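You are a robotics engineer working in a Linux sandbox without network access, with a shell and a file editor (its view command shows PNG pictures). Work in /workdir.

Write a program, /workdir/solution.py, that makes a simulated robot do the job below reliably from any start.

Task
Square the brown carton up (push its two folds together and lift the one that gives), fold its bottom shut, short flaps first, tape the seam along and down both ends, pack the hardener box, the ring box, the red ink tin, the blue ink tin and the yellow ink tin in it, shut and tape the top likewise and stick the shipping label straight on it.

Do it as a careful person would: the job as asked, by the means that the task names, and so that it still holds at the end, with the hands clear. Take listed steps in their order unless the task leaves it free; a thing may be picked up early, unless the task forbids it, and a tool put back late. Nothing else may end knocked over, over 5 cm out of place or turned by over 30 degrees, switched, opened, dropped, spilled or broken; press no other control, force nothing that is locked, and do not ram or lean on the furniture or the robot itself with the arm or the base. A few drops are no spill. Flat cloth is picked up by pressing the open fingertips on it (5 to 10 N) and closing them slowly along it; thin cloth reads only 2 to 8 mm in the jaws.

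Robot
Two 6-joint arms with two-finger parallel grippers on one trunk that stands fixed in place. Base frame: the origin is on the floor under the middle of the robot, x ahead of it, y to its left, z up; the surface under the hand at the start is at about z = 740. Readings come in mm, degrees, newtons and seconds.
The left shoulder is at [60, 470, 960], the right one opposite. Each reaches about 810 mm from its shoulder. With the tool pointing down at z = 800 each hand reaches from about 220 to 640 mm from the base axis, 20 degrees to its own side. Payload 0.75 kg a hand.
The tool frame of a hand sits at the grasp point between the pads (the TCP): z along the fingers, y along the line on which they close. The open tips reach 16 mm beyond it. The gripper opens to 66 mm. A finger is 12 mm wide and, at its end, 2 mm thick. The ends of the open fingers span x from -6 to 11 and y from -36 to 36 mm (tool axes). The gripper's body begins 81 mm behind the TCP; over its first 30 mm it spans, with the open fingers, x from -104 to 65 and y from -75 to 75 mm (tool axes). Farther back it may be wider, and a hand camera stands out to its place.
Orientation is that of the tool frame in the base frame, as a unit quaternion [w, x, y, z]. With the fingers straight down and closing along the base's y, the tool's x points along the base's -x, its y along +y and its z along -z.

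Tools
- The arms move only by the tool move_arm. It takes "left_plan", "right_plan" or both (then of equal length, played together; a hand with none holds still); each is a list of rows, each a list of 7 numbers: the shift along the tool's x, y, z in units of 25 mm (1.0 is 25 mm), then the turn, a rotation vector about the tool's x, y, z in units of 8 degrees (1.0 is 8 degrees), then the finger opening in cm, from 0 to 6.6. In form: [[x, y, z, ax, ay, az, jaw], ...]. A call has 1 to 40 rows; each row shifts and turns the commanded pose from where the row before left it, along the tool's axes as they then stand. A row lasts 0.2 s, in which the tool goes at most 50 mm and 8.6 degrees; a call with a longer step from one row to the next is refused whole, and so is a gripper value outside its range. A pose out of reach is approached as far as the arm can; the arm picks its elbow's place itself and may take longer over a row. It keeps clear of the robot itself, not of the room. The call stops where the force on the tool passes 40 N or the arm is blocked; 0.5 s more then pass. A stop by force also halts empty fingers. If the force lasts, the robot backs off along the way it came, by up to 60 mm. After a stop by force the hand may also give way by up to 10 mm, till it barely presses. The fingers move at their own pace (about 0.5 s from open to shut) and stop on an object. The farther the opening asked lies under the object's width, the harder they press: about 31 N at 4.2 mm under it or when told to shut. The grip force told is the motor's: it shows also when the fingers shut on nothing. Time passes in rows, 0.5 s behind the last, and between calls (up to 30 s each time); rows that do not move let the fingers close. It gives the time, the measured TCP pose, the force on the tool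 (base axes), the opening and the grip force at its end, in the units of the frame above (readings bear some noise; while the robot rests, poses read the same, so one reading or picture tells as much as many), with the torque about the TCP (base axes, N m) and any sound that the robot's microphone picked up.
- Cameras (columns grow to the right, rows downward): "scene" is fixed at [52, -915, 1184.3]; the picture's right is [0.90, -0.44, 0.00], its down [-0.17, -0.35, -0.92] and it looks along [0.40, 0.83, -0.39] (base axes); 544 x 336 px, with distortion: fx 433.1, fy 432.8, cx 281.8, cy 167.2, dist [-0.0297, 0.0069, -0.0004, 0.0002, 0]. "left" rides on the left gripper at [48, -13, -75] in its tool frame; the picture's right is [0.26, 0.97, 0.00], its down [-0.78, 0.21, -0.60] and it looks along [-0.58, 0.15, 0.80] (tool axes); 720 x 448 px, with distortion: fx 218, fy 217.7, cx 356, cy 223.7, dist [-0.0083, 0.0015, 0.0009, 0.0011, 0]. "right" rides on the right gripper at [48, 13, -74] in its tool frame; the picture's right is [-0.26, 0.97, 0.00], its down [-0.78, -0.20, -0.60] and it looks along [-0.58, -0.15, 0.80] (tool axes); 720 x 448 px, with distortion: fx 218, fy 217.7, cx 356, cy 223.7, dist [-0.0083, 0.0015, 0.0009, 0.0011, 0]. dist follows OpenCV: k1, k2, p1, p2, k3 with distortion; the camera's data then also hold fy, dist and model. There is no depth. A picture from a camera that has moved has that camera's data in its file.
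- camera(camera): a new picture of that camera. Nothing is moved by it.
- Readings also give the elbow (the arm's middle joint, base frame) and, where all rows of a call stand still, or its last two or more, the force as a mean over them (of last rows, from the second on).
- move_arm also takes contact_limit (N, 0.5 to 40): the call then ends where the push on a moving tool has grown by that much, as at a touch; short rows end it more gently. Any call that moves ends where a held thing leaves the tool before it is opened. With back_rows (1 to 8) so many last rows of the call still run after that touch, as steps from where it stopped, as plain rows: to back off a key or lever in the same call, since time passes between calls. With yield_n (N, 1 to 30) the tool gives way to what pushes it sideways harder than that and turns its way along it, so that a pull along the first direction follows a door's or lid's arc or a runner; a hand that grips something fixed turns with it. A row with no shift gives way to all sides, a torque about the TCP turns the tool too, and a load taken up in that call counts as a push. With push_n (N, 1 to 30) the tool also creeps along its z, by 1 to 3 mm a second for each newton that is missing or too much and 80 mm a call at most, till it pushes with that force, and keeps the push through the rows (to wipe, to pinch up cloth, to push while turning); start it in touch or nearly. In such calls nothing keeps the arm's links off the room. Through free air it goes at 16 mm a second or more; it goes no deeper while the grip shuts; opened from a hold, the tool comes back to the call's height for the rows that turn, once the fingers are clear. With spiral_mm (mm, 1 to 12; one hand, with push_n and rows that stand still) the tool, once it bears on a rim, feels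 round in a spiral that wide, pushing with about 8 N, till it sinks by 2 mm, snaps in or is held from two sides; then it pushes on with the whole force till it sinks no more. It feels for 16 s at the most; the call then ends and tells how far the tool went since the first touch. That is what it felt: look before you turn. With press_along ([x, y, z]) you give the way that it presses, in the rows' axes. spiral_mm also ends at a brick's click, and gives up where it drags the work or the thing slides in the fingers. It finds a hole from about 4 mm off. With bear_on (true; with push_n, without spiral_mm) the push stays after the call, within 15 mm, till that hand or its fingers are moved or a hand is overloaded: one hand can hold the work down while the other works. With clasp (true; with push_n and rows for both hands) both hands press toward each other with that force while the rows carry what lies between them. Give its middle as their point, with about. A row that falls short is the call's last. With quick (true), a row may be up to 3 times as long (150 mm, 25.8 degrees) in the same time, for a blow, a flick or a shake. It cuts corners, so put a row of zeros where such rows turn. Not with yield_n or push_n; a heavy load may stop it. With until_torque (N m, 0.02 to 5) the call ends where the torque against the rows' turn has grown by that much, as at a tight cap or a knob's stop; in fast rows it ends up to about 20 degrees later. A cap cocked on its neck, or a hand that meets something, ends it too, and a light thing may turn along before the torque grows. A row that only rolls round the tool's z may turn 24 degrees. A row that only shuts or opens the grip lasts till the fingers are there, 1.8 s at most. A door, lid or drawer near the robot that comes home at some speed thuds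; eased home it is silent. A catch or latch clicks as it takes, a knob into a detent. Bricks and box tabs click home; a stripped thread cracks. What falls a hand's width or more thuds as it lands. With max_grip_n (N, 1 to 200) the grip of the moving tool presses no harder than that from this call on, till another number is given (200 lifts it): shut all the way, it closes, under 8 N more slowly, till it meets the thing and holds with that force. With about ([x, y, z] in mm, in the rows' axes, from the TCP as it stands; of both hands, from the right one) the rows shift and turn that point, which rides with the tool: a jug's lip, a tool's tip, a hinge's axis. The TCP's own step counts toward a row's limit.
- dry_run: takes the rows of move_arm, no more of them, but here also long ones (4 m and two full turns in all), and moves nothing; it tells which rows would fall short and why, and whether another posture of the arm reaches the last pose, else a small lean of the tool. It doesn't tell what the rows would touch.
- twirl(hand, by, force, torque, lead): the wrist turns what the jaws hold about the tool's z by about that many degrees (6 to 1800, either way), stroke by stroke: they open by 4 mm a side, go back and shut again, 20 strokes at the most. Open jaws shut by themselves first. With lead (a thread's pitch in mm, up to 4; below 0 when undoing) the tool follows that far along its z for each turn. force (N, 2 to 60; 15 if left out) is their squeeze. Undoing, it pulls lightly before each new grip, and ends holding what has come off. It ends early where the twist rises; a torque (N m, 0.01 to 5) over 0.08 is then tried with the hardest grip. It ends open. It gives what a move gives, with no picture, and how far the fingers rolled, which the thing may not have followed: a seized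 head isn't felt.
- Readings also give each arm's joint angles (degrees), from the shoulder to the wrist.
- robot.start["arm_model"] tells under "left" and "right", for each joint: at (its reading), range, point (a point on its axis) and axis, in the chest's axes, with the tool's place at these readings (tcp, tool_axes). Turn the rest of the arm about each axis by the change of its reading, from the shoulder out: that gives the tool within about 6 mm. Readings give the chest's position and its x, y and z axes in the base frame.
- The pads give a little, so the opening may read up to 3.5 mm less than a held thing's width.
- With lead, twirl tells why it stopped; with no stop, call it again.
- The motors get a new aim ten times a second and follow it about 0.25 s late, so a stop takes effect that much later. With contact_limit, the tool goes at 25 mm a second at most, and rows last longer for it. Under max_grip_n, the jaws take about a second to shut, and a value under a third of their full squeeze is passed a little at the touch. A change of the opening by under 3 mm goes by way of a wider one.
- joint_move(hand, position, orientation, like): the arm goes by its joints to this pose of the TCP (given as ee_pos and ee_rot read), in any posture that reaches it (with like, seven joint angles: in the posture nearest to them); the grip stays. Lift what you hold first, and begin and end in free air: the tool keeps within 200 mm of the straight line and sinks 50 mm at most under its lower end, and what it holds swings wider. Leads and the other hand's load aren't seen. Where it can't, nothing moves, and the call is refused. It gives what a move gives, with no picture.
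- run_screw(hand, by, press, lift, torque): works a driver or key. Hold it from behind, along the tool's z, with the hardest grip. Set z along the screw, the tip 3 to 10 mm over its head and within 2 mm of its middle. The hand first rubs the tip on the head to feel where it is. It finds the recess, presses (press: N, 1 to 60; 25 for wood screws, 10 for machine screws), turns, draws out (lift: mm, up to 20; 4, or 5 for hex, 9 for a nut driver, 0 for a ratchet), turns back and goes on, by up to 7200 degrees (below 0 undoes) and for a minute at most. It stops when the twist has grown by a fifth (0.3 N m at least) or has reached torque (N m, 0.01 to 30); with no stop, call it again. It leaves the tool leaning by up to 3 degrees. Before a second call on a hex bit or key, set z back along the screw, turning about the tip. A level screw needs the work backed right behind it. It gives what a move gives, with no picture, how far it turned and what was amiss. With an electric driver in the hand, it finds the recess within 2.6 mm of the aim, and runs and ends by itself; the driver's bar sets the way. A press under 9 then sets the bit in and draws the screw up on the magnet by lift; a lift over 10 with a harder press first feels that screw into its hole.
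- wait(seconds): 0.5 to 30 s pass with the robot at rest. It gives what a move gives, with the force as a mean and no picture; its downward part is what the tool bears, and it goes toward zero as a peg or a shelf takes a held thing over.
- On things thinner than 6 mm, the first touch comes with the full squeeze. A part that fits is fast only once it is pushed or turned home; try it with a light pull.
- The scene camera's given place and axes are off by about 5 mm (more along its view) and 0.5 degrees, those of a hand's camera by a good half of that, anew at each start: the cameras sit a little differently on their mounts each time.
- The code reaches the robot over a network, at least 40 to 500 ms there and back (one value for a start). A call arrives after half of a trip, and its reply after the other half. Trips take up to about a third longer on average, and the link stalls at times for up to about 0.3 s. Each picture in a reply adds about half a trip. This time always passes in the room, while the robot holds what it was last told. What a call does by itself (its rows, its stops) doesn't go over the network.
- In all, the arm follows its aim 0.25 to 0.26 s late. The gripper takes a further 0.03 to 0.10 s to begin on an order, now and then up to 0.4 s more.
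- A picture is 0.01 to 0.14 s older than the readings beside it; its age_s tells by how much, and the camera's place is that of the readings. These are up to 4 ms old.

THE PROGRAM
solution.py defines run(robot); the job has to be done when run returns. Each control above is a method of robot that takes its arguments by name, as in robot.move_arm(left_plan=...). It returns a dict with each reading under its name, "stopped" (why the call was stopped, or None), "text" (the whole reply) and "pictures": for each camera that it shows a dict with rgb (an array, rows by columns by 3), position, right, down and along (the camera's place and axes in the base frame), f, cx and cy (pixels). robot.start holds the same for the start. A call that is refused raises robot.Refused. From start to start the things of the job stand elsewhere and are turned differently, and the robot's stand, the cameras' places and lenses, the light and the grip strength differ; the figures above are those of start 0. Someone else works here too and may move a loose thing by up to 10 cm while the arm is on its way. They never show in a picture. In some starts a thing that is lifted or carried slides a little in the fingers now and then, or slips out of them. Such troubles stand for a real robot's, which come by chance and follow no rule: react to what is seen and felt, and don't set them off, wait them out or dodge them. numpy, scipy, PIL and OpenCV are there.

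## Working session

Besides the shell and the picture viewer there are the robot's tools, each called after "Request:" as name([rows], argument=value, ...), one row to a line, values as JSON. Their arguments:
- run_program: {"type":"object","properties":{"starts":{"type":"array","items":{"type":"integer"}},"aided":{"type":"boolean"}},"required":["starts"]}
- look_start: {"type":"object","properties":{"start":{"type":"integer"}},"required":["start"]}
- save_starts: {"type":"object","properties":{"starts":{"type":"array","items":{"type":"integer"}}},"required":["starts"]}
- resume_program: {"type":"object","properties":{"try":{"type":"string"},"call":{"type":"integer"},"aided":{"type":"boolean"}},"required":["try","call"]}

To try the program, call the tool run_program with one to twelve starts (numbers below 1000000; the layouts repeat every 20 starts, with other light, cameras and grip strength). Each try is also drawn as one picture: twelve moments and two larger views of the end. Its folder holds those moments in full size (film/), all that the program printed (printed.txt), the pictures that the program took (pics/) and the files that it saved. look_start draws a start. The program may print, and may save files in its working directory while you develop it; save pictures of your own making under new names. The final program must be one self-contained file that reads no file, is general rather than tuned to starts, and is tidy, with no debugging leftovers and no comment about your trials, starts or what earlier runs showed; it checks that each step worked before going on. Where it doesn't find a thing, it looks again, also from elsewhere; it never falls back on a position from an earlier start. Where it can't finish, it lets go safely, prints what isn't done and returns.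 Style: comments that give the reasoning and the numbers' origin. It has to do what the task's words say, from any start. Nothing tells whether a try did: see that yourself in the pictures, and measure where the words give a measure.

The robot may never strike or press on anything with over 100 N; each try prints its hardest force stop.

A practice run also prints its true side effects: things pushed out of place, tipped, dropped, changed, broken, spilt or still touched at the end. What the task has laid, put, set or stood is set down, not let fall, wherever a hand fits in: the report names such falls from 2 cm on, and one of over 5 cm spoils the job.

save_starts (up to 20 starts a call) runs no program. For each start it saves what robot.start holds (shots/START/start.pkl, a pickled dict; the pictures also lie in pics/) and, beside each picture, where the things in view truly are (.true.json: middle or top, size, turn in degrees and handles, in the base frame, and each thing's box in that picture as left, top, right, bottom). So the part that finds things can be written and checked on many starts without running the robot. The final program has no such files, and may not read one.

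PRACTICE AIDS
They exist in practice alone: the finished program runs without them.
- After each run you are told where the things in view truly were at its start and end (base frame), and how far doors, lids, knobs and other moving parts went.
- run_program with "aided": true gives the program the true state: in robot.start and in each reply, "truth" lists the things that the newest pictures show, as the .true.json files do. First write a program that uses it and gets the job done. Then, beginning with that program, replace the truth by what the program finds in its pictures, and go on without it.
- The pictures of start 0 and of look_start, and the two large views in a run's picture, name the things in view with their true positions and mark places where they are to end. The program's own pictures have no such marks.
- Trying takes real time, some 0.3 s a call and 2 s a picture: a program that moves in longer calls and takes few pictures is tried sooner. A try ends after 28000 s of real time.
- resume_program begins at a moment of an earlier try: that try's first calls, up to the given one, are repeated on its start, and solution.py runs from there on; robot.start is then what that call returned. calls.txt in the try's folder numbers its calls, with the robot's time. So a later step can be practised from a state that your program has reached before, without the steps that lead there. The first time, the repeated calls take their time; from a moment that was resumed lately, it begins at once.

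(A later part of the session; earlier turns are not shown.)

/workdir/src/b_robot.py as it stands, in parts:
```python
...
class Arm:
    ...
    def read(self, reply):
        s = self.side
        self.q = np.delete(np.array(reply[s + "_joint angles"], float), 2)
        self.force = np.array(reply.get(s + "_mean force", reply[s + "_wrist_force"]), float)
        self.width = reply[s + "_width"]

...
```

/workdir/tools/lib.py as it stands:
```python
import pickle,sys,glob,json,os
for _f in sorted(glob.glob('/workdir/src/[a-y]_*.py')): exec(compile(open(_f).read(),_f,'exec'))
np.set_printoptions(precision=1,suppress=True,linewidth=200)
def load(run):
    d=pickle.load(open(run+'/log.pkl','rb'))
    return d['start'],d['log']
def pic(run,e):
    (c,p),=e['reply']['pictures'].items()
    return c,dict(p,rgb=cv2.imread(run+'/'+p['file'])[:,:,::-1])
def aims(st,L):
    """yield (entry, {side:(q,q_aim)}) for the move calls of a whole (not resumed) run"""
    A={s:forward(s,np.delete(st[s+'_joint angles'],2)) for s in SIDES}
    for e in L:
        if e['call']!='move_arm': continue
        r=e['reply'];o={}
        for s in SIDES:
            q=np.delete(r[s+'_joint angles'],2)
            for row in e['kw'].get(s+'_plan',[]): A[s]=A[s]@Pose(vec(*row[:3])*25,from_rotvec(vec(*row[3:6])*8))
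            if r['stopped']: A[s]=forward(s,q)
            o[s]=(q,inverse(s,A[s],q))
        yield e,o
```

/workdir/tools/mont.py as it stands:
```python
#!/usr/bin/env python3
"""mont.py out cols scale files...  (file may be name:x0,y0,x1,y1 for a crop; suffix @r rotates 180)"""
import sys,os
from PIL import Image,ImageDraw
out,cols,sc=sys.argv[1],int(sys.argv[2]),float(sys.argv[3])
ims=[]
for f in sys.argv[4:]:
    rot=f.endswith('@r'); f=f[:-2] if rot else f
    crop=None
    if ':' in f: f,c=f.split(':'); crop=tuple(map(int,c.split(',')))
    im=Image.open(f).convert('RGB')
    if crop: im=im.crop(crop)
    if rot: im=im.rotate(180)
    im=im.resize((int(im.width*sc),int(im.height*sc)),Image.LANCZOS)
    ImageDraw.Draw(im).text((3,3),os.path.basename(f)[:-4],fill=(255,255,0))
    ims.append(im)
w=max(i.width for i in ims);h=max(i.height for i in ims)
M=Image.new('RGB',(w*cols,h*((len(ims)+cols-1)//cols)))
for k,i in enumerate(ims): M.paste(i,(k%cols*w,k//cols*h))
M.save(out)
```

Request:
run_program(starts=[10,11,12,13,14,15,16,17,18,19], aided=true)

```text
start 10: the program ran to its end; ended at 44 s after 25 calls; force stops 0; side effects: none; picture: runs/041_start10/film.png
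truly, at the start (base frame, mm): brown carton middle [330.0, -170.0, 742.0], turned -90.0 degrees; hardener box middle [348.0, 116.0, 756.0], turned -146.0 degrees; brown carton inside top [285.0, -170.0, 823.0], turned -90.0 degrees; ring box middle [369.0, 6.0, 752.0], turned 91.0 degrees; ink tin middle [268.0, -17.0, 760.0], turned 133.0 degrees; ink tin middle [274.0, 257.0, 760.0], turned -174.0 degrees; ink tin middle [398.0, 222.0, 760.0], turned 64.0 degrees; shipping label middle [470.0, 60.0, 815.0], turned -90.0 degrees; brown carton left wall middle [330.0, -140.0, 748.0], turned to 2.0 degrees (shut 90.0, open 0.0); brown carton left bottom flap middle [243.0, -140.0, 748.0], turned to 0.0 degrees (shut 90.0, open 0.0); brown carton left top flap middle [417.0, -140.0, 748.0], turned to 0.0 degrees (shut 90.0, open 0.0); brown carton front bottom flap middle [239.0, -170.0, 742.0], turned to 0.0 degrees (shut 90.0, open 0.0); brown carton front top flap middle [421.0, -170.0, 742.0], turned to 0.0 degrees (shut 90.0, open 0.0); label feeder middle [496.0, 60.0, 777.0], turned -90.0 degrees; brown carton back wall middle [330.0, -330.0, 751.0], turned to 178.0 degrees (shut 90.0, open 0.0); brown carton back bottom flap middle [239.0, -330.0, 751.0], turned to 0.0 degrees (shut 90.0, open 0.0)
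truly, at the end (base frame, mm): brown carton middle [330.0, -170.0, 742.0], turned -90.0 degrees; hardener box middle [348.0, 116.0, 756.0], turned -146.0 degrees; brown carton inside top [285.0, -170.0, 823.0], turned -90.0 degrees; ring box middle [369.0, 6.0, 752.0], turned 91.0 degrees; ink tin middle [268.0, -17.0, 760.0], turned 133.0 degrees; ink tin middle [274.0, 257.0, 760.0], turned -174.0 degrees; ink tin middle [398.0, 222.0, 760.0], turned 64.0 degrees; shipping label middle [470.0, 60.0, 815.0], turned -90.0 degrees; red tape gun middle [359.0, -576.0, 769.0], turned 10.0 degrees; brown carton right wall middle [330.0, -360.0, 745.0], turned to 2.0 degrees (shut 90.0, open 0.0); label feeder middle [496.0, 60.0, 777.0], turned -90.0 degrees; brown carton right top flap middle [417.0, -360.0, 745.0], turned to -0.0 degrees (shut 90.0, open 0.0); brown carton back wall middle [330.0, -330.0, 751.0], turned to 178.0 degrees (shut 90.0, open 0.0); brown carton right bottom flap middle [242.0, -360.0, 745.0], turned to -0.0 degrees (shut 90.0, open 0.0); brown carton back top flap middle [421.0, -330.0, 751.0], turned to 0.0 degrees (shut 90.0, open 0.0); brown carton back bottom flap middle [239.0, -330.0, 751.0], turned to 0.0 degrees (shut 90.0, open 0.0)
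truly, parts that move: brown carton left wall turns from 90 (shut) to 0 (open) degrees: 2 at the start, 2 to 2 on the way, 2 at the end; brown carton left bottom flap turns from 90 (shut) to 0 (open) degrees: 0 at the start, 0 to 0 on the way, 0 at the end; brown carton left top flap turns from 90 (shut) to 0 (open) degrees: 0 at the start, 0 to 0 on the way, 0 at the end; brown carton front bottom flap turns from 90 (shut) to 0 (open) degrees: 0 at the start, 0 to 0 on the way, 0 at the end; brown carton front top flap turns from 90 (shut) to 0 (open) degrees: 0 at the start, 0 to 0 on the way, 0 at the end; brown carton back wall turns from 90 (shut) to 0 (open) degrees: 178 at the start, 178 to 178 on the way, 178 at the end; brown carton back bottom flap turns from 90 (shut) to 0 (open) degrees: 0 at the start, 0 to 0 on the way, 0 at the end; brown carton back top flap turns from 90 (shut) to 0 (open) degrees: 0 at the start, 0 to 0 on the way, 0 at the end

start 11: the program ran to its end; ended at 51 s after 25 calls; force stops 0; side effects: none; picture: runs/041_start11/film.png
truly, at the start (base frame, mm): brown carton middle [390.0, -197.0, 742.0], turned -100.0 degrees; hardener box middle [402.0, 226.0, 756.0], turned -50.0 degrees; brown carton inside top [347.0, -190.0, 823.0], turned -100.0 degrees; ring box middle [452.0, -10.0, 752.0], turned 116.0 degrees; ink tin middle [309.0, 8.0, 760.0], turned 4.0 degrees; ink tin middle [329.0, 106.0, 760.0], turned 0.0 degrees; ink tin middle [557.0, 173.0, 760.0], turned 135.0 degrees; shipping label middle [591.0, 19.0, 815.0], turned -95.0 degrees; brown carton left wall middle [396.0, -167.0, 748.0], turned to 2.0 degrees (shut 90.0, open 0.0); brown carton left bottom flap middle [309.0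, -153.0, 748.0], turned to 0.0 degrees (shut 90.0, open 0.0); brown carton front bottom flap middle [300.0, -182.0, 742.0], turned to 0.0 degrees (shut 90.0, open 0.0); brown carton left top flap middle [482.0, -182.0, 748.0], turned to 0.0 degrees (shut 90.0, open 0.0); brown carton front top flap middle [480.0, -213.0, 742.0], turned to 0.0 degrees (shut 90.0, open 0.0); brown carton back wall middle [363.0, -355.0, 751.0], turned to 178.0 degrees (shut 90.0, open 0.0); brown carton back bottom flap middle [273.0, -339.0, 751.0], turned to 0.0 degrees (shut 90.0, open 0.0); brown carton back top flap middle [453.0, -370.0, 751.0], turned to 0.0 degrees (shut 90.0, open 0.0)
truly, at the end (base frame, mm): brown carton middle [390.0, -197.0, 742.0], turned -100.0 degrees; hardener box middle [402.0, 226.0, 756.0], turned -50.0 degrees; brown carton inside top [347.0, -190.0, 823.0], turned -100.0 degrees; ring box middle [452.0, -10.0, 752.0], turned 116.0 degrees; ink tin middle [309.0, 8.0, 760.0], turned 4.0 degrees; ink tin middle [329.0, 106.0, 760.0], turned 0.0 degrees; ink tin middle [557.0, 173.0, 760.0], turned 135.0 degrees; shipping label middle [591.0, 19.0, 815.0], turned -95.0 degrees; red tape gun middle [527.0, -551.0, 769.0], turned 11.0 degrees; brown carton right wall middle [358.0, -385.0, 745.0], turned to 2.0 degrees (shut 90.0, open 0.0); brown carton right top flap middle [444.0, -399.0, 745.0], turned to -0.0 degrees (shut 90.0, open 0.0); brown carton back wall middle [363.0, -355.0, 751.0], turned to 178.0 degrees (shut 90.0, open 0.0); brown carton back top flap middle [453.0, -370.0, 751.0], turned to 0.0 degrees (shut 90.0, open 0.0); brown carton right bottom flap middle [272.0, -369.0, 745.0], turned to -0.0 degrees (shut 90.0, open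 0.0); brown carton back bottom flap middle [273.0, -339.0, 751.0], turned to 0.0 degrees (shut 90.0, open 0.0); brown carton left bottom flap middle [309.0, -153.0, 748.0], turned to 0.0 degrees (shut 90.0, open 0.0)
truly, parts that move: brown carton left wall turns from 90 (shut) to 0 (open) degrees: 2 at the start, 2 to 2 on the way, 2 at the end; brown carton left bottom flap turns from 90 (shut) to 0 (open) degrees: 0 at the start, 0 to 0 on the way, 0 at the end; brown carton front bottom flap turns from 90 (shut) to 0 (open) degrees: 0 at the start, 0 to 0 on the way, 0 at the end; brown carton left top flap turns from 90 (shut) to 0 (open) degrees: 0 at the start, 0 to 0 on the way, 0 at the end; brown carton front top flap turns from 90 (shut) to 0 (open) degrees: 0 at the start, 0 to 0 on the way, 0 at the end; brown carton back wall turns from 90 (shut) to 0 (open) degrees: 178 at the start, 178 to 178 on the way, 178 at the end; brown carton back bottom flap turns from 90 (shut) to 0 (open) degrees: 0 at the start, 0 to 0 on the way, 0 at the end; brown carton back top flap turns from 90 (shut) to 0 (open) degrees: 0 at the start, 0 to 0 on the way, 0 at the end

start 12: the program ran to its end; ended at 41 s after 25 calls; force stops 0; side effects: none; picture: runs/041_start12/film.png
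truly, at the start (base frame, mm): brown carton middle [480.0, -120.0, 742.0], turned -90.0 degrees; hardener box middle [488.0, 245.0, 756.0], turned 80.0 degrees; brown carton inside top [435.0, -120.0, 823.0], turned -90.0 degrees; ring box middle [475.0, 65.0, 752.0], turned -86.0 degrees; ink tin middle [372.0, 55.0, 760.0], turned -2.0 degrees; ink tin middle [378.0, 140.0, 760.0], turned -2.0 degrees; ink tin middle [370.0, 224.0, 760.0], turned -2.0 degrees; shipping label middle [620.0, 110.0, 815.0], turned -90.0 degrees; brown carton left bottom flap middle [393.0, -90.0, 748.0], turned to 0.0 degrees (shut 90.0, open 0.0); brown carton front bottom flap middle [389.0, -120.0, 742.0], turned to 0.0 degrees (shut 90.0, open 0.0); label feeder middle [646.0, 110.0, 777.0], turned -90.0 degrees; brown carton left wall middle [480.0, -90.0, 748.0], turned to 2.0 degrees (shut 90.0, open 0.0); brown carton back bottom flap middle [389.0, -280.0, 751.0], turned to 0.0 degrees (shut 90.0, open 0.0); brown carton left top flap middle [567.0, -90.0, 748.0], turned to 0.0 degrees (shut 90.0, open 0.0); brown carton right bottom flap middle [393.0, -310.0, 745.0], turned to -0.0 degrees (shut 90.0, open 0.0); brown carton back wall middle [480.0, -280.0, 751.0], turned to 178.0 degrees (shut 90.0, open 0.0)
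truly, at the end (base frame, mm): brown carton middle [480.0, -120.0, 742.0], turned -90.0 degrees; hardener box middle [488.0, 245.0, 756.0], turned 80.0 degrees; brown carton inside top [435.0, -120.0, 823.0], turned -90.0 degrees; ring box middle [475.0, 65.0, 752.0], turned -86.0 degrees; ink tin middle [372.0, 55.0, 760.0], turned -2.0 degrees; ink tin middle [378.0, 140.0, 760.0], turned -2.0 degrees; ink tin middle [370.0, 224.0, 760.0], turned -2.0 degrees; shipping label middle [620.0, 110.0, 815.0], turned -90.0 degrees; red tape gun middle [509.0, -526.0, 769.0], turned 10.0 degrees; brown carton right bottom flap middle [393.0, -310.0, 745.0], turned to -0.0 degrees (shut 90.0, open 0.0); brown carton back bottom flap middle [389.0, -280.0, 751.0], turned to 0.0 degrees (shut 90.0, open 0.0); brown carton right wall middle [480.0, -310.0, 745.0], turned to 2.0 degrees (shut 90.0, open 0.0); brown carton left bottom flap middle [393.0, -90.0, 748.0], turned to 0.0 degrees (shut 90.0, open 0.0); brown carton back wall middle [480.0, -280.0, 751.0], turned to 178.0 degrees (shut 90.0, open 0.0); brown carton front bottom flap middle [389.0, -120.0, 742.0], turned to 0.0 degrees (shut 90.0, open 0.0); brown carton right top flap middle [567.0, -310.0, 745.0], turned to -0.0 degrees (shut 90.0, open 0.0)
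truly, parts that move: brown carton left bottom flap turns from 90 (shut) to 0 (open) degrees: 0 at the start, 0 to 0 on the way, 0 at the end; brown carton front bottom flap turns from 90 (shut) to 0 (open) degrees: 0 at the start, 0 to 0 on the way, 0 at the end; brown carton left wall turns from 90 (shut) to 0 (open) degrees: 2 at the start, 2 to 2 on the way, 2 at the end; brown carton back bottom flap turns from 90 (shut) to 0 (open) degrees: 0 at the start, 0 to 0 on the way, 0 at the end; brown carton left top flap turns from 90 (shut) to 0 (open) degrees: 0 at the start, 0 to 0 on the way, 0 at the end; brown carton right bottom flap turns from 90 (shut) to 0 (open) degrees: -0 at the start, -0 to -0 on the way, -0 at the end; brown carton back wall turns from 90 (shut) to 0 (open) degrees: 178 at the start, 178 to 178 on the way, 178 at the end; brown carton right wall turns from 90 (shut) to 0 (open) degrees: 2 at the start, 2 to 2 on the way, 2 at the end

start 13: the program ran to its end; ended at 43 s after 25 calls; force stops 0; side effects: none; picture: runs/041_start13/film.png
truly, at the start (base frame, mm): brown carton middle [385.0, -213.0, 742.0], turned -72.0 degrees; hardener box middle [375.0, 151.0, 756.0], turned -86.0 degrees; brown carton inside top [343.0, -227.0, 823.0], turned -72.0 degrees; ring box middle [403.0, 7.0, 752.0], turned 100.0 degrees; ink tin middle [302.0, 32.0, 760.0], turned 6.0 degrees; ink tin middle [480.0, 153.0, 760.0], turned -160.0 degrees; ink tin middle [288.0, 199.0, 760.0], turned 2.0 degrees; shipping label middle [525.0, 30.0, 815.0], turned -108.0 degrees; label feeder middle [550.0, 22.0, 777.0], turned -108.0 degrees; brown carton left bottom flap middle [293.0, -212.0, 748.0], turned to 0.0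 degrees (shut 90.0, open 0.0); brown carton left wall middle [376.0, -184.0, 748.0], turned to 2.0 degrees (shut 90.0, open 0.0); brown carton front bottom flap middle [299.0, -241.0, 742.0], turned to 0.0 degrees (shut 90.0, open 0.0); brown carton left top flap middle [459.0, -157.0, 748.0], turned to 0.0 degrees (shut 90.0, open 0.0); brown carton front top flap middle [472.0, -184.0, 742.0], turned to 0.0 degrees (shut 90.0, open 0.0); brown carton back bottom flap middle [348.0, -393.0, 751.0], turned to 0.0 degrees (shut 90.0, open 0.0); brown carton back wall middle [435.0, -365.0, 751.0], turned to 178.0 degrees (shut 90.0, open 0.0)
truly, at the end (base frame, mm): brown carton middle [385.0, -213.0, 742.0], turned -72.0 degrees; hardener box middle [375.0, 151.0, 756.0], turned -86.0 degrees; brown carton inside top [343.0, -227.0, 823.0], turned -72.0 degrees; ring box middle [403.0, 7.0, 752.0], turned 100.0 degrees; ink tin middle [302.0, 32.0, 760.0], turned 6.0 degrees; ink tin middle [480.0, 153.0, 760.0], turned -160.0 degrees; ink tin middle [288.0, 199.0, 760.0], turned 2.0 degrees; shipping label middle [525.0, 30.0, 815.0], turned -108.0 degrees; red tape gun middle [411.0, -560.0, 769.0], turned 1.0 degrees; brown carton right bottom flap middle [361.0, -421.0, 745.0], turned to -0.0 degrees (shut 90.0, open 0.0); brown carton back bottom flap middle [348.0, -393.0, 751.0], turned to 0.0 degrees (shut 90.0, open 0.0); brown carton back wall middle [435.0, -365.0, 751.0], turned to 178.0 degrees (shut 90.0, open 0.0); brown carton right top flap middle [528.0, -366.0, 745.0], turned to -0.0 degrees (shut 90.0, open 0.0); brown carton back top flap middle [522.0, -336.0, 751.0], turned to 0.0 degrees (shut 90.0, open 0.0); label feeder middle [550.0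, 22.0, 777.0], turned -108.0 degrees; brown carton front bottom flap middle [299.0, -241.0, 742.0], turned to 0.0 degrees (shut 90.0, open 0.0)
truly, parts that move: brown carton left bottom flap turns from 90 (shut) to 0 (open) degrees: 0 at the start, 0 to 0 on the way, 0 at the end; brown carton left wall turns from 90 (shut) to 0 (open) degrees: 2 at the start, 2 to 2 on the way, 2 at the end; brown carton front bottom flap turns from 90 (shut) to 0 (open) degrees: 0 at the start, 0 to 0 on the way, 0 at the end; brown carton left top flap turns from 90 (shut) to 0 (open) degrees: 0 at the start, 0 to 0 on the way, 0 at the end; brown carton front top flap turns from 90 (shut) to 0 (open) degrees: 0 at the start, 0 to 0 on the way, 0 at the end; brown carton back bottom flap turns from 90 (shut) to 0 (open) degrees: 0 at the start, 0 to 0 on the way, 0 at the end; brown carton back wall turns from 90 (shut) to 0 (open) degrees: 178 at the start, 178 to 178 on the way, 178 at the end; brown carton back top flap turns from 90 (shut) to 0 (open) degrees: 0 at the start, 0 to 0 on the way, 0 at the end

start 14: the program ran to its end; ended at 36 s after 25 calls; force stops 0; side effects: none; picture: runs/041_start14/film.png
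truly, at the start (base frame, mm): brown carton middle [430.0, -120.0, 742.0], turned -90.0 degrees; hardener box middle [532.0, 246.0, 756.0], turned 84.0 degrees; brown carton inside top [385.0, -120.0, 823.0], turned -90.0 degrees; ring box middle [452.0, 120.0, 752.0], turned -109.0 degrees; ink tin middle [364.0, 134.0, 760.0], turned 41.0 degrees; ink tin middle [356.0, 317.0, 760.0], turned -73.0 degrees; ink tin middle [320.0, 224.0, 760.0], turned -2.0 degrees; shipping label middle [570.0, 110.0, 815.0], turned -90.0 degrees; brown carton left bottom flap middle [343.0, -90.0, 748.0], turned to 0.0 degrees (shut 90.0, open 0.0); brown carton front bottom flap middle [339.0, -120.0, 742.0], turned to 0.0 degrees (shut 90.0, open 0.0); brown carton left wall middle [430.0, -90.0, 748.0], turned to 2.0 degrees (shut 90.0, open 0.0); brown carton back bottom flap middle [339.0, -280.0, 751.0], turned to 0.0 degrees (shut 90.0, open 0.0); label feeder middle [596.0, 110.0, 777.0], turned -90.0 degrees; brown carton left top flap middle [517.0, -90.0, 748.0], turned to 0.0 degrees (shut 90.0, open 0.0); brown carton back wall middle [430.0, -280.0, 751.0], turned to 178.0 degrees (shut 90.0, open 0.0); brown carton front top flap middle [521.0, -120.0, 742.0], turned to 0.0 degrees (shut 90.0, open 0.0)
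truly, at the end (base frame, mm): brown carton middle [430.0, -120.0, 742.0], turned -90.0 degrees; hardener box middle [532.0, 246.0, 756.0], turned 84.0 degrees; brown carton inside top [385.0, -120.0, 823.0], turned -90.0 degrees; ring box middle [452.0, 120.0, 752.0], turned -109.0 degrees; ink tin middle [364.0, 134.0, 760.0], turned 41.0 degrees; ink tin middle [356.0, 317.0, 760.0], turned -73.0 degrees; ink tin middle [320.0, 224.0, 760.0], turned -2.0 degrees; shipping label middle [570.0, 110.0, 815.0], turned -90.0 degrees; red tape gun middle [459.0, -526.0, 769.0], turned 10.0 degrees; brown carton right bottom flap middle [343.0, -310.0, 745.0], turned to -0.0 degrees (shut 90.0, open 0.0); brown carton left bottom flap middle [343.0, -90.0, 748.0], turned to 0.0 degrees (shut 90.0, open 0.0); brown carton right wall middle [430.0, -310.0, 745.0], turned to 2.0 degrees (shut 90.0, open 0.0); brown carton back bottom flap middle [339.0, -280.0, 751.0], turned to 0.0 degrees (shut 90.0, open 0.0); brown carton back wall middle [430.0, -280.0, 751.0], turned to 178.0 degrees (shut 90.0, open 0.0); brown carton front bottom flap middle [339.0, -120.0, 742.0], turned to 0.0 degrees (shut 90.0, open 0.0); label feeder middle [596.0, 110.0, 777.0], turned -90.0 degrees
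truly, parts that move: brown carton left bottom flap turns from 90 (shut) to 0 (open) degrees: 0 at the start, 0 to 0 on the way, 0 at the end; brown carton front bottom flap turns from 90 (shut) to 0 (open) degrees: 0 at the start, 0 to 0 on the way, 0 at the end; brown carton left wall turns from 90 (shut) to 0 (open) degrees: 2 at the start, 2 to 2 on the way, 2 at the end; brown carton back bottom flap turns from 90 (shut) to 0 (open) degrees: 0 at the start, 0 to 0 on the way, 0 at the end; brown carton left top flap turns from 90 (shut) to 0 (open) degrees: 0 at the start, 0 to 0 on the way, 0 at the end; brown carton back wall turns from 90 (shut) to 0 (open) degrees: 178 at the start, 178 to 178 on the way, 178 at the end; brown carton front top flap turns from 90 (shut) to 0 (open) degrees: 0 at the start, 0 to 0 on the way, 0 at the end; brown carton back top flap turns from 90 (shut) to 0 (open) degrees: 0 at the start, 0 to 0 on the way, 0 at the end

start 15: the program ran to its end; ended at 39 s after 25 calls; force stops 0; side effects: none; picture: runs/041_start15/film.png
truly, at the start (base frame, mm): brown carton middle [416.0, -191.0, 742.0], turned -125.0 degrees; hardener box middle [533.0, 260.0, 756.0], turned 163.0 degrees; brown carton inside top [379.0, -166.0, 823.0], turned -125.0 degrees; ring box middle [372.0, 65.0, 752.0], turned -57.0 degrees; ink tin middle [281.0, 41.0, 760.0], turned 86.0 degrees; ink tin middle [303.0, 280.0, 760.0], turned 174.0 degrees; ink tin middle [326.0, 170.0, 760.0], turned -109.0 degrees; shipping label middle [514.0, 59.0, 815.0], turned -101.0 degrees; brown carton left bottom flap middle [361.0, -117.0, 748.0], turned to 0.0 degrees (shut 90.0, open 0.0); brown carton front bottom flap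 middle [341.0, -139.0, 742.0], turned to 0.0 degrees (shut 90.0, open 0.0); label feeder middle [539.0, 54.0, 777.0], turned -101.0 degrees; brown carton left wall middle [433.0, -167.0, 748.0], turned to 2.0 degrees (shut 90.0, open 0.0); brown carton back bottom flap middle [250.0, -271.0, 751.0], turned to 0.0 degrees (shut 90.0, open 0.0); brown carton back wall middle [325.0, -323.0, 751.0], turned to 178.0 degrees (shut 90.0, open 0.0); brown carton left top flap middle [505.0, -216.0, 748.0], turned to 0.0 degrees (shut 90.0, open 0.0); brown carton right bottom flap middle [236.0, -298.0, 745.0], turned to -0.0 degrees (shut 90.0, open 0.0)
truly, at the end (base frame, mm): brown carton middle [416.0, -191.0, 742.0], turned -125.0 degrees; hardener box middle [533.0, 260.0, 756.0], turned 163.0 degrees; brown carton inside top [379.0, -166.0, 823.0], turned -125.0 degrees; ring box middle [372.0, 65.0, 752.0], turned -57.0 degrees; ink tin middle [281.0, 41.0, 760.0], turned 86.0 degrees; ink tin middle [303.0, 280.0, 760.0], turned 174.0 degrees; ink tin middle [326.0, 170.0, 760.0], turned -109.0 degrees; shipping label middle [514.0, 59.0, 815.0], turned -101.0 degrees; red tape gun middle [393.0, -539.0, 769.0], turned 11.0 degrees; brown carton right top flap middle [380.0, -397.0, 745.0], turned to -0.0 degrees (shut 90.0, open 0.0); brown carton back top flap middle [400.0, -375.0, 751.0], turned to 0.0 degrees (shut 90.0, open 0.0); brown carton right wall middle [308.0, -348.0, 745.0], turned to 2.0 degrees (shut 90.0, open 0.0); brown carton back wall middle [325.0, -323.0, 751.0], turned to 178.0 degrees (shut 90.0, open 0.0); label feeder middle [539.0, 54.0, 777.0], turned -101.0 degrees; brown carton right bottom flap middle [236.0, -298.0, 745.0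], turned to -0.0 degrees (shut 90.0, open 0.0); brown carton left bottom flap middle [361.0, -117.0, 748.0], turned to 0.0 degrees (shut 90.0, open 0.0)
truly, parts that move: brown carton left bottom flap turns from 90 (shut) to 0 (open) degrees: 0 at the start, 0 to 0 on the way, 0 at the end; brown carton front bottom flap turns from 90 (shut) to 0 (open) degrees: 0 at the start, 0 to 0 on the way, 0 at the end; brown carton left wall turns from 90 (shut) to 0 (open) degrees: 2 at the start, 2 to 2 on the way, 2 at the end; brown carton back bottom flap turns from 90 (shut) to 0 (open) degrees: 0 at the start, 0 to 0 on the way, 0 at the end; brown carton back wall turns from 90 (shut) to 0 (open) degrees: 178 at the start, 178 to 178 on the way, 178 at the end; brown carton left top flap turns from 90 (shut) to 0 (open) degrees: 0 at the start, 0 to 0 on the way, 0 at the end; brown carton right bottom flap turns from 90 (shut) to 0 (open) degrees: -0 at the start, -0 to -0 on the way, -0 at the end; brown carton front top flap turns from 90 (shut) to 0 (open) degrees: 0 at the start, 0 to 0 on the way, 0 at the end

start 16: the program ran to its end; ended at 36 s after 25 calls; force stops 0; side effects: none; picture: runs/041_start16/film.png
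truly, at the start (base frame, mm): brown carton middle [330.0, -170.0, 742.0], turned -90.0 degrees; hardener box middle [370.0, 192.0, 756.0], turned 105.0 degrees; brown carton inside top [285.0, -170.0, 823.0], turned -90.0 degrees; ring box middle [361.0, -20.0, 752.0], turned 10.0 degrees; ink tin middle [222.0, 5.0, 760.0], turned -2.0 degrees; ink tin middle [228.0, 90.0, 760.0], turned -2.0 degrees; ink tin middle [259.0, 260.0, 760.0], turned -158.0 degrees; shipping label middle [470.0, 60.0, 815.0], turned -90.0 degrees; brown carton left wall middle [330.0, -140.0, 748.0], turned to 2.0 degrees (shut 90.0, open 0.0); brown carton left bottom flap middle [243.0, -140.0, 748.0], turned to 0.0 degrees (shut 90.0, open 0.0); brown carton left top flap middle [417.0, -140.0, 748.0], turned to 0.0 degrees (shut 90.0, open 0.0); brown carton front bottom flap middle [239.0, -170.0, 742.0], turned to 0.0 degrees (shut 90.0, open 0.0); brown carton front top flap middle [421.0, -170.0, 742.0], turned to 0.0 degrees (shut 90.0, open 0.0); label feeder middle [496.0, 60.0, 777.0], turned -90.0 degrees; brown carton back wall middle [330.0, -330.0, 751.0], turned to 178.0 degrees (shut 90.0, open 0.0); brown carton back bottom flap middle [239.0, -330.0, 751.0], turned to 0.0 degrees (shut 90.0, open 0.0)
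truly, at the end (base frame, mm): brown carton middle [330.0, -170.0, 742.0], turned -90.0 degrees; hardener box middle [370.0, 192.0, 756.0], turned 105.0 degrees; brown carton inside top [285.0, -170.0, 823.0], turned -90.0 degrees; ring box middle [361.0, -20.0, 752.0], turned 10.0 degrees; ink tin middle [222.0, 5.0, 760.0], turned -2.0 degrees; ink tin middle [228.0, 90.0, 760.0], turned -2.0 degrees; ink tin middle [259.0, 260.0, 760.0], turned -158.0 degrees; shipping label middle [470.0, 60.0, 815.0], turned -90.0 degrees; red tape gun middle [359.0, -576.0, 769.0], turned 10.0 degrees; label feeder middle [496.0, 60.0, 777.0], turned -90.0 degrees; brown carton right wall middle [330.0, -360.0, 745.0], turned to 2.0 degrees (shut 90.0, open 0.0); brown carton right top flap middle [417.0, -360.0, 745.0], turned to -0.0 degrees (shut 90.0, open 0.0); brown carton back wall middle [330.0, -330.0, 751.0], turned to 178.0 degrees (shut 90.0, open 0.0); brown carton back top flap middle [421.0, -330.0, 751.0], turned to 0.0 degrees (shut 90.0, open 0.0); brown carton right bottom flap middle [242.0, -360.0, 745.0], turned to -0.0 degrees (shut 90.0, open 0.0); brown carton back bottom flap middle [239.0, -330.0, 751.0], turned to 0.0 degrees (shut 90.0, open 0.0)
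truly, parts that move: brown carton left wall turns from 90 (shut) to 0 (open) degrees: 2 at the start, 2 to 2 on the way, 2 at the end; brown carton left bottom flap turns from 90 (shut) to 0 (open) degrees: 0 at the start, 0 to 0 on the way, 0 at the end; brown carton left top flap turns from 90 (shut) to 0 (open) degrees: 0 at the start, 0 to 0 on the way, 0 at the end; brown carton front bottom flap turns from 90 (shut) to 0 (open) degrees: 0 at the start, 0 to 0 on the way, 0 at the end; brown carton front top flap turns from 90 (shut) to 0 (open) degrees: 0 at the start, 0 to 0 on the way, 0 at the end; brown carton back wall turns from 90 (shut) to 0 (open) degrees: 178 at the start, 178 to 178 on the way, 178 at the end; brown carton back bottom flap turns from 90 (shut) to 0 (open) degrees: 0 at the start, 0 to 0 on the way, 0 at the end; brown carton back top flap turns from 90 (shut) to 0 (open) degrees: 0 at the start, 0 to 0 on the way, 0 at the end

start 17: the program ran to its end; ended at 37 s after 25 calls; force stops 0; side effects: none; picture: runs/041_start17/film.png
truly, at the start (base frame, mm): hardener box middle [329.0, 229.0, 756.0], turned -44.0 degrees; brown carton inside top [380.0, -205.0, 823.0], turned -100.0 degrees; ring box middle [438.0, -19.0, 752.0], turned 91.0 degrees; ink tin middle [344.0, -17.0, 760.0], turned -18.0 degrees; ink tin middle [465.0, 111.0, 760.0], turned -159.0 degrees; ink tin middle [382.0, 102.0, 760.0], turned -82.0 degrees; shipping label middle [549.0, 61.0, 815.0], turned -91.0 degrees; brown carton left bottom flap middle [344.0, -168.0, 748.0], turned to 0.0 degrees (shut 90.0, open 0.0); brown carton front bottom flap middle [334.0, -197.0, 742.0], turned to 0.0 degrees (shut 90.0, open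 0.0); brown carton left wall middle [430.0, -184.0, 748.0], turned to 2.0 degrees (shut 90.0, open 0.0); brown carton back bottom flap middle [305.0, -354.0, 751.0], turned to 0.0 degrees (shut 90.0, open 0.0); brown carton back wall middle [395.0, -371.0, 751.0], turned to 178.0 degrees (shut 90.0, open 0.0); brown carton left top flap middle [516.0, -200.0, 748.0], turned to 0.0 degrees (shut 90.0, open 0.0); brown carton right bottom flap middle [304.0, -384.0, 745.0], turned to -0.0 degrees (shut 90.0, open 0.0); brown carton front top flap middle [514.0, -230.0, 742.0], turned to 0.0 degrees (shut 90.0, open 0.0); label feeder middle [575.0, 60.0, 777.0], turned -91.0 degrees
truly, at the end (base frame, mm): brown carton middle [424.0, -214.0, 742.0], turned -100.0 degrees; hardener box middle [329.0, 229.0, 756.0], turned -44.0 degrees; brown carton inside top [380.0, -205.0, 823.0], turned -100.0 degrees; ring box middle [438.0, -19.0, 752.0], turned 91.0 degrees; ink tin middle [344.0, -17.0, 760.0], turned -18.0 degrees; ink tin middle [465.0, 111.0, 760.0], turned -159.0 degrees; ink tin middle [382.0, 102.0, 760.0], turned -82.0 degrees; shipping label middle [549.0, 61.0, 815.0], turned -91.0 degrees; brown carton right wall middle [389.0, -401.0, 745.0], turned to 2.0 degrees (shut 90.0, open 0.0); brown carton right bottom flap middle [304.0, -384.0, 745.0], turned to -0.0 degrees (shut 90.0, open 0.0); brown carton back wall middle [395.0, -371.0, 751.0], turned to 178.0 degrees (shut 90.0, open 0.0); brown carton right top flap middle [475.0, -416.0, 745.0], turned to -0.0 degrees (shut 90.0, open 0.0); brown carton back bottom flap middle [305.0, -354.0, 751.0], turned to 0.0 degrees (shut 90.0, open 0.0); red tape gun middle [546.0, -511.0, 769.0],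 turned 23.0 degrees; brown carton back top flap middle [485.0, -387.0, 751.0], turned to 0.0 degrees (shut 90.0, open 0.0); label feeder middle [575.0, 60.0, 777.0], turned -91.0 degrees
truly, parts that move: brown carton left bottom flap turns from 90 (shut) to 0 (open) degrees: 0 at the start, 0 to 0 on the way, 0 at the end; brown carton front bottom flap turns from 90 (shut) to 0 (open) degrees: 0 at the start, 0 to 0 on the way, 0 at the end; brown carton left wall turns from 90 (shut) to 0 (open) degrees: 2 at the start, 2 to 2 on the way, 2 at the end; brown carton back bottom flap turns from 90 (shut) to 0 (open) degrees: 0 at the start, 0 to 0 on the way, 0 at the end; brown carton back wall turns from 90 (shut) to 0 (open) degrees: 178 at the start, 178 to 178 on the way, 178 at the end; brown carton left top flap turns from 90 (shut) to 0 (open) degrees: 0 at the start, 0 to 0 on the way, 0 at the end; brown carton right bottom flap turns from 90 (shut) to 0 (open) degrees: -0 at the start, -0 to -0 on the way, -0 at the end; brown carton front top flap turns from 90 (shut) to 0 (open) degrees: 0 at the start, 0 to 0 on the way, 0 at the end

start 18: the program ran to its end; ended at 39 s after 25 calls; force stops 0; side effects: none; picture: runs/041_start18/film.png
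truly, at the start (base frame, mm): brown carton middle [304.0, -153.0, 742.0], turned -92.0 degrees; hardener box middle [335.0, 230.0, 756.0], turned 79.0 degrees; brown carton inside top [260.0, -151.0, 823.0], turned -92.0 degrees; ring box middle [304.0, 92.0, 752.0], turned -8.0 degrees; ink tin middle [260.0, 15.0, 760.0], turned 6.0 degrees; ink tin middle [219.0, 92.0, 760.0], turned 3.0 degrees; ink tin middle [246.0, 203.0, 760.0], turned -6.0 degrees; shipping label middle [490.0, 101.0, 815.0], turned -114.0 degrees; label feeder middle [513.0, 90.0, 777.0], turned -114.0 degrees; brown carton left wall middle [305.0, -123.0, 748.0], turned to 2.0 degrees (shut 90.0, open 0.0); brown carton left top flap middle [393.0, -127.0, 748.0], turned to 0.0 degrees (shut 90.0, open 0.0); brown carton front top flap middle [395.0, -157.0, 742.0], turned to 0.0 degrees (shut 90.0, open 0.0); brown carton left bottom flap middle [218.0, -120.0, 748.0], turned to 0.0 degrees (shut 90.0, open 0.0); brown carton front bottom flap middle [213.0, -149.0, 742.0], turned to 0.0 degrees (shut 90.0, open 0.0); brown carton back wall middle [298.0, -313.0, 751.0], turned to 178.0 degrees (shut 90.0, open 0.0); brown carton back top flap middle [389.0, -317.0, 751.0], turned to 0.0 degrees (shut 90.0, open 0.0)
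truly, at the end (base frame, mm): brown carton middle [304.0, -153.0, 742.0], turned -92.0 degrees; hardener box middle [335.0, 230.0, 756.0], turned 79.0 degrees; brown carton inside top [260.0, -151.0, 823.0], turned -92.0 degrees; ring box middle [304.0, 92.0, 752.0], turned -8.0 degrees; ink tin middle [260.0, 15.0, 760.0], turned 6.0 degrees; ink tin middle [219.0, 92.0, 760.0], turned 3.0 degrees; ink tin middle [246.0, 203.0, 760.0], turned -6.0 degrees; shipping label middle [490.0, 101.0, 815.0], turned -114.0 degrees; red tape gun middle [385.0, -545.0, 769.0], turned 33.0 degrees; label feeder middle [513.0, 90.0, 777.0], turned -114.0 degrees; brown carton right top flap middle [384.0, -347.0, 745.0], turned to -0.0 degrees (shut 90.0, open 0.0); brown carton right wall middle [296.0, -343.0, 745.0], turned to 2.0 degrees (shut 90.0, open 0.0); brown carton back top flap middle [389.0, -317.0, 751.0], turned to 0.0 degrees (shut 90.0, open 0.0); brown carton back wall middle [298.0, -313.0, 751.0], turned to 178.0 degrees (shut 90.0, open 0.0); brown carton right bottom flap middle [209.0, -339.0, 745.0], turned to -0.0 degrees (shut 90.0, open 0.0); brown carton left bottom flap middle [218.0, -120.0, 748.0], turned to 0.0 degrees (shut 90.0, open 0.0)
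truly, parts that move: brown carton left wall turns from 90 (shut) to 0 (open) degrees: 2 at the start, 2 to 2 on the way, 2 at the end; brown carton left top flap turns from 90 (shut) to 0 (open) degrees: 0 at the start, 0 to 0 on the way, 0 at the end; brown carton front top flap turns from 90 (shut) to 0 (open) degrees: 0 at the start, 0 to 0 on the way, 0 at the end; brown carton left bottom flap turns from 90 (shut) to 0 (open) degrees: 0 at the start, 0 to 0 on the way, 0 at the end; brown carton front bottom flap turns from 90 (shut) to 0 (open) degrees: 0 at the start, 0 to 0 on the way, 0 at the end; brown carton back wall turns from 90 (shut) to 0 (open) degrees: 178 at the start, 178 to 178 on the way, 178 at the end; brown carton back top flap turns from 90 (shut) to 0 (open) degrees: 0 at the start, 0 to 0 on the way, 0 at the end; brown carton back bottom flap turns from 90 (shut) to 0 (open) degrees: 0 at the start, 0 to 0 on the way, 0 at the end

start 19: the program ran to its end; ended at 42 s after 25 calls; force stops 0; side effects: none; picture: runs/041_start19/film.png
truly, at the start (base frame, mm): brown carton middle [383.0, -133.0, 742.0], turned -87.0 degrees; hardener box middle [385.0, 304.0, 756.0], turned 80.0 degrees; brown carton inside top [339.0, -136.0, 823.0], turned -87.0 degrees; ring box middle [368.0, 128.0, 752.0], turned -77.0 degrees; ink tin middle [255.0, 55.0, 760.0], turned 9.0 degrees; ink tin middle [287.0, 146.0, 760.0], turned -3.0 degrees; ink tin middle [297.0, 237.0, 760.0], turned 158.0 degrees; shipping label middle [541.0, 66.0, 815.0], turned -118.0 degrees; brown carton left bottom flap middle [294.0, -108.0, 748.0], turned to 0.0 degrees (shut 90.0, open 0.0); brown carton left wall middle [382.0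, -103.0, 748.0], turned to 2.0 degrees (shut 90.0, open 0.0); brown carton front bottom flap middle [292.0, -138.0, 742.0], turned to 0.0 degrees (shut 90.0, open 0.0); brown carton left top flap middle [469.0, -99.0, 748.0], turned to 0.0 degrees (shut 90.0, open 0.0); brown carton front top flap middle [474.0, -129.0, 742.0], turned to 0.0 degrees (shut 90.0, open 0.0); brown carton back bottom flap middle [300.0, -298.0, 751.0], turned to 0.0 degrees (shut 90.0, open 0.0); brown carton back wall middle [392.0, -293.0, 751.0], turned to 178.0 degrees (shut 90.0, open 0.0); brown carton right bottom flap middle [306.0, -328.0, 745.0], turned to -0.0 degrees (shut 90.0, open 0.0)
truly, at the end (base frame, mm): brown carton middle [383.0, -133.0, 742.0], turned -87.0 degrees; hardener box middle [385.0, 304.0, 756.0], turned 80.0 degrees; brown carton inside top [339.0, -136.0, 823.0], turned -87.0 degrees; ring box middle [368.0, 128.0, 752.0], turned -77.0 degrees; ink tin middle [255.0, 55.0, 760.0], turned 9.0 degrees; ink tin middle [287.0, 146.0, 760.0], turned -3.0 degrees; ink tin middle [297.0, 237.0, 760.0], turned 158.0 degrees; shipping label middle [541.0, 66.0, 815.0], turned -118.0 degrees; red tape gun middle [414.0, -481.0, 769.0], turned 19.0 degrees; brown carton right bottom flap middle [306.0, -328.0, 745.0], turned to -0.0 degrees (shut 90.0, open 0.0); brown carton right wall middle [393.0, -323.0, 745.0], turned to 2.0 degrees (shut 90.0, open 0.0); brown carton back bottom flap middle [300.0, -298.0, 751.0], turned to 0.0 degrees (shut 90.0, open 0.0); brown carton back wall middle [392.0, -293.0, 751.0], turned to 178.0 degrees (shut 90.0, open 0.0); brown carton left bottom flap middle [294.0, -108.0, 748.0], turned to 0.0 degrees (shut 90.0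, open 0.0); brown carton back top flap middle [483.0, -288.0, 751.0], turned to 0.0 degrees (shut 90.0, open 0.0); label feeder middle [564.0, 54.0, 777.0], turned -118.0 degrees
truly, parts that move: brown carton left bottom flap turns from 90 (shut) to 0 (open) degrees: 0 at the start, 0 to 0 on the way, 0 at the end; brown carton left wall turns from 90 (shut) to 0 (open) degrees: 2 at the start, 2 to 2 on the way, 2 at the end; brown carton front bottom flap turns from 90 (shut) to 0 (open) degrees: 0 at the start, 0 to 0 on the way, 0 at the end; brown carton left top flap turns from 90 (shut) to 0 (open) degrees: 0 at the start, 0 to 0 on the way, 0 at the end; brown carton front top flap turns from 90 (shut) to 0 (open) degrees: 0 at the start, 0 to 0 on the way, 0 at the end; brown carton back bottom flap turns from 90 (shut) to 0 (open) degrees: 0 at the start, 0 to 0 on the way, 0 at the end; brown carton back wall turns from 90 (shut) to 0 (open) degrees: 178 at the start, 178 to 178 on the way, 178 at the end; brown carton right bottom flap turns from 90 (shut) to 0 (open) degrees: -0 at the start, -0 to -0 on the way, -0 at the end
```

```bash
cd /workdir; cat >> tools/lib.py <<'E'
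def survey_dir(s): return f'/workdir/runs/{40+s//10:03d}_start{s}'
def all_truth(st,L):
    T={}
    for r in [st]+[e['reply'] for e in L]:
        for t in r.get('truth',[]): T[(t['name'],tuple(t['centre'])) if t['name']=='ink tin' else t['name']]=t
    return T
E
python3 - <<'E'
exec(open('/workdir/tools/lib.py').read())
st,L=load(survey_dir(16)); T=all_truth(st,L)
for k,t in T.items():
    if not t['name'].startswith('brown carton ') or 'inside' in t['name']: print({a:b for a,b in t.items() if a!='box'})
for s in range(20):
    T=all_truth(*load(survey_dir(s))); print(s,[(t['centre'],t['yaw']) for k,t in T.items() if 'leaf' in t['name'] or 'instr' in t['name'] or 'sheet' in t['name']])
E
cd runs/041_start16; python3 ../../tools/mont.py /workdir/tmp/m.png 4 0.62 c*left.png c*right.png
```

```text
{'name': 'brown carton', 'centre': [330.0, -170.0, 742.0], 'size': [220.0, 101.0, 4.0], 'yaw': -90.0, 'tilt': 0, 'foot_top_z': [740.0, 743.0]}
{'name': 'hardener box', 'centre': [370.0, 192.0, 756.0], 'size': [120.0, 36.0, 32.0], 'yaw': 105.0, 'tilt': 0, 'foot_top_z': [740.0, 772.0]}
{'name': 'brown carton inside', 'top': [285.0, -170.0, 823.0], 'size': [208.0, 148.0], 'yaw': -90.0}
{'name': 'ring box', 'centre': [361.0, -20.0, 752.0], 'size': [75.0, 56.0, 24.0], 'yaw': 10.0, 'tilt': 0, 'foot_top_z': [740.0, 764.0]}
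{'name': 'ink tin', 'centre': [222.0, 5.0, 760.0], 'size': [51.0, 51.0, 40.0], 'yaw': -2.0, 'tilt': 0, 'foot_top_z': [740.0, 780.0]}
{'name': 'ink tin', 'centre': [228.0, 90.0, 760.0], 'size': [51.0, 51.0, 40.0], 'yaw': -2.0, 'tilt': 0, 'foot_top_z': [740.0, 780.0]}
{'name': 'ink tin', 'centre': [259.0, 260.0, 760.0], 'size': [51.0, 51.0, 40.0], 'yaw': -158.0, 'tilt': 0, 'foot_top_z': [740.0, 780.0]}
{'name': 'shipping label', 'centre': [470.0, 60.0, 815.0], 'size': [76.0, 114.0, 0.0], 'yaw': -90.0, 'tilt': 0, 'foot_top_z': [814.0, 816.0]}
{'name': 'label feeder', 'centre': [496.0, 60.0, 777.0], 'size': [120.0, 118.0, 75.0], 'yaw': -90.0, 'tilt': 0, 'foot_top_z': [740.0, 815.0]}
{'name': 'carton leaflet', 'centre': [729.0, -270.0, 873.0], 'size': [420.0, 193.0, 265.0], 'yaw': -90.0, 'tilt': 0, 'foot_top_z': [740.0, 1005.0]}
{'name': 'red tape gun', 'centre': [359.0, -576.0, 769.0], 'size': [307.0, 125.0, 58.0], 'yaw': 10.0, 'tilt': 0, 'foot_top_z': [740.0, 798.0], 'handles': [[270.0, -609.0, 769.0]]}
0 [([761.0, -305.0, 873.0], -93.0)]
1 []
2 [([756.0, -274.0, 873.0], -82.0)]
3 [([703.0, -211.0, 873.0], -96.0)]
4 []
5 []
6 []
7 [([725.0, -161.0, 873.0], -89.0)]
8 []
9 [([646.0, -95.0, 873.0], -94.0)]
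10 [([729.0, -270.0, 873.0], -90.0)]
11 []
12 []
13 [([719.0, -337.0, 873.0], -81.0)]
14 []
15 []
16 [([729.0, -270.0, 873.0], -90.0)]
17 []
18 [([704.0, -247.0, 873.0], -90.0)]
19 []
```

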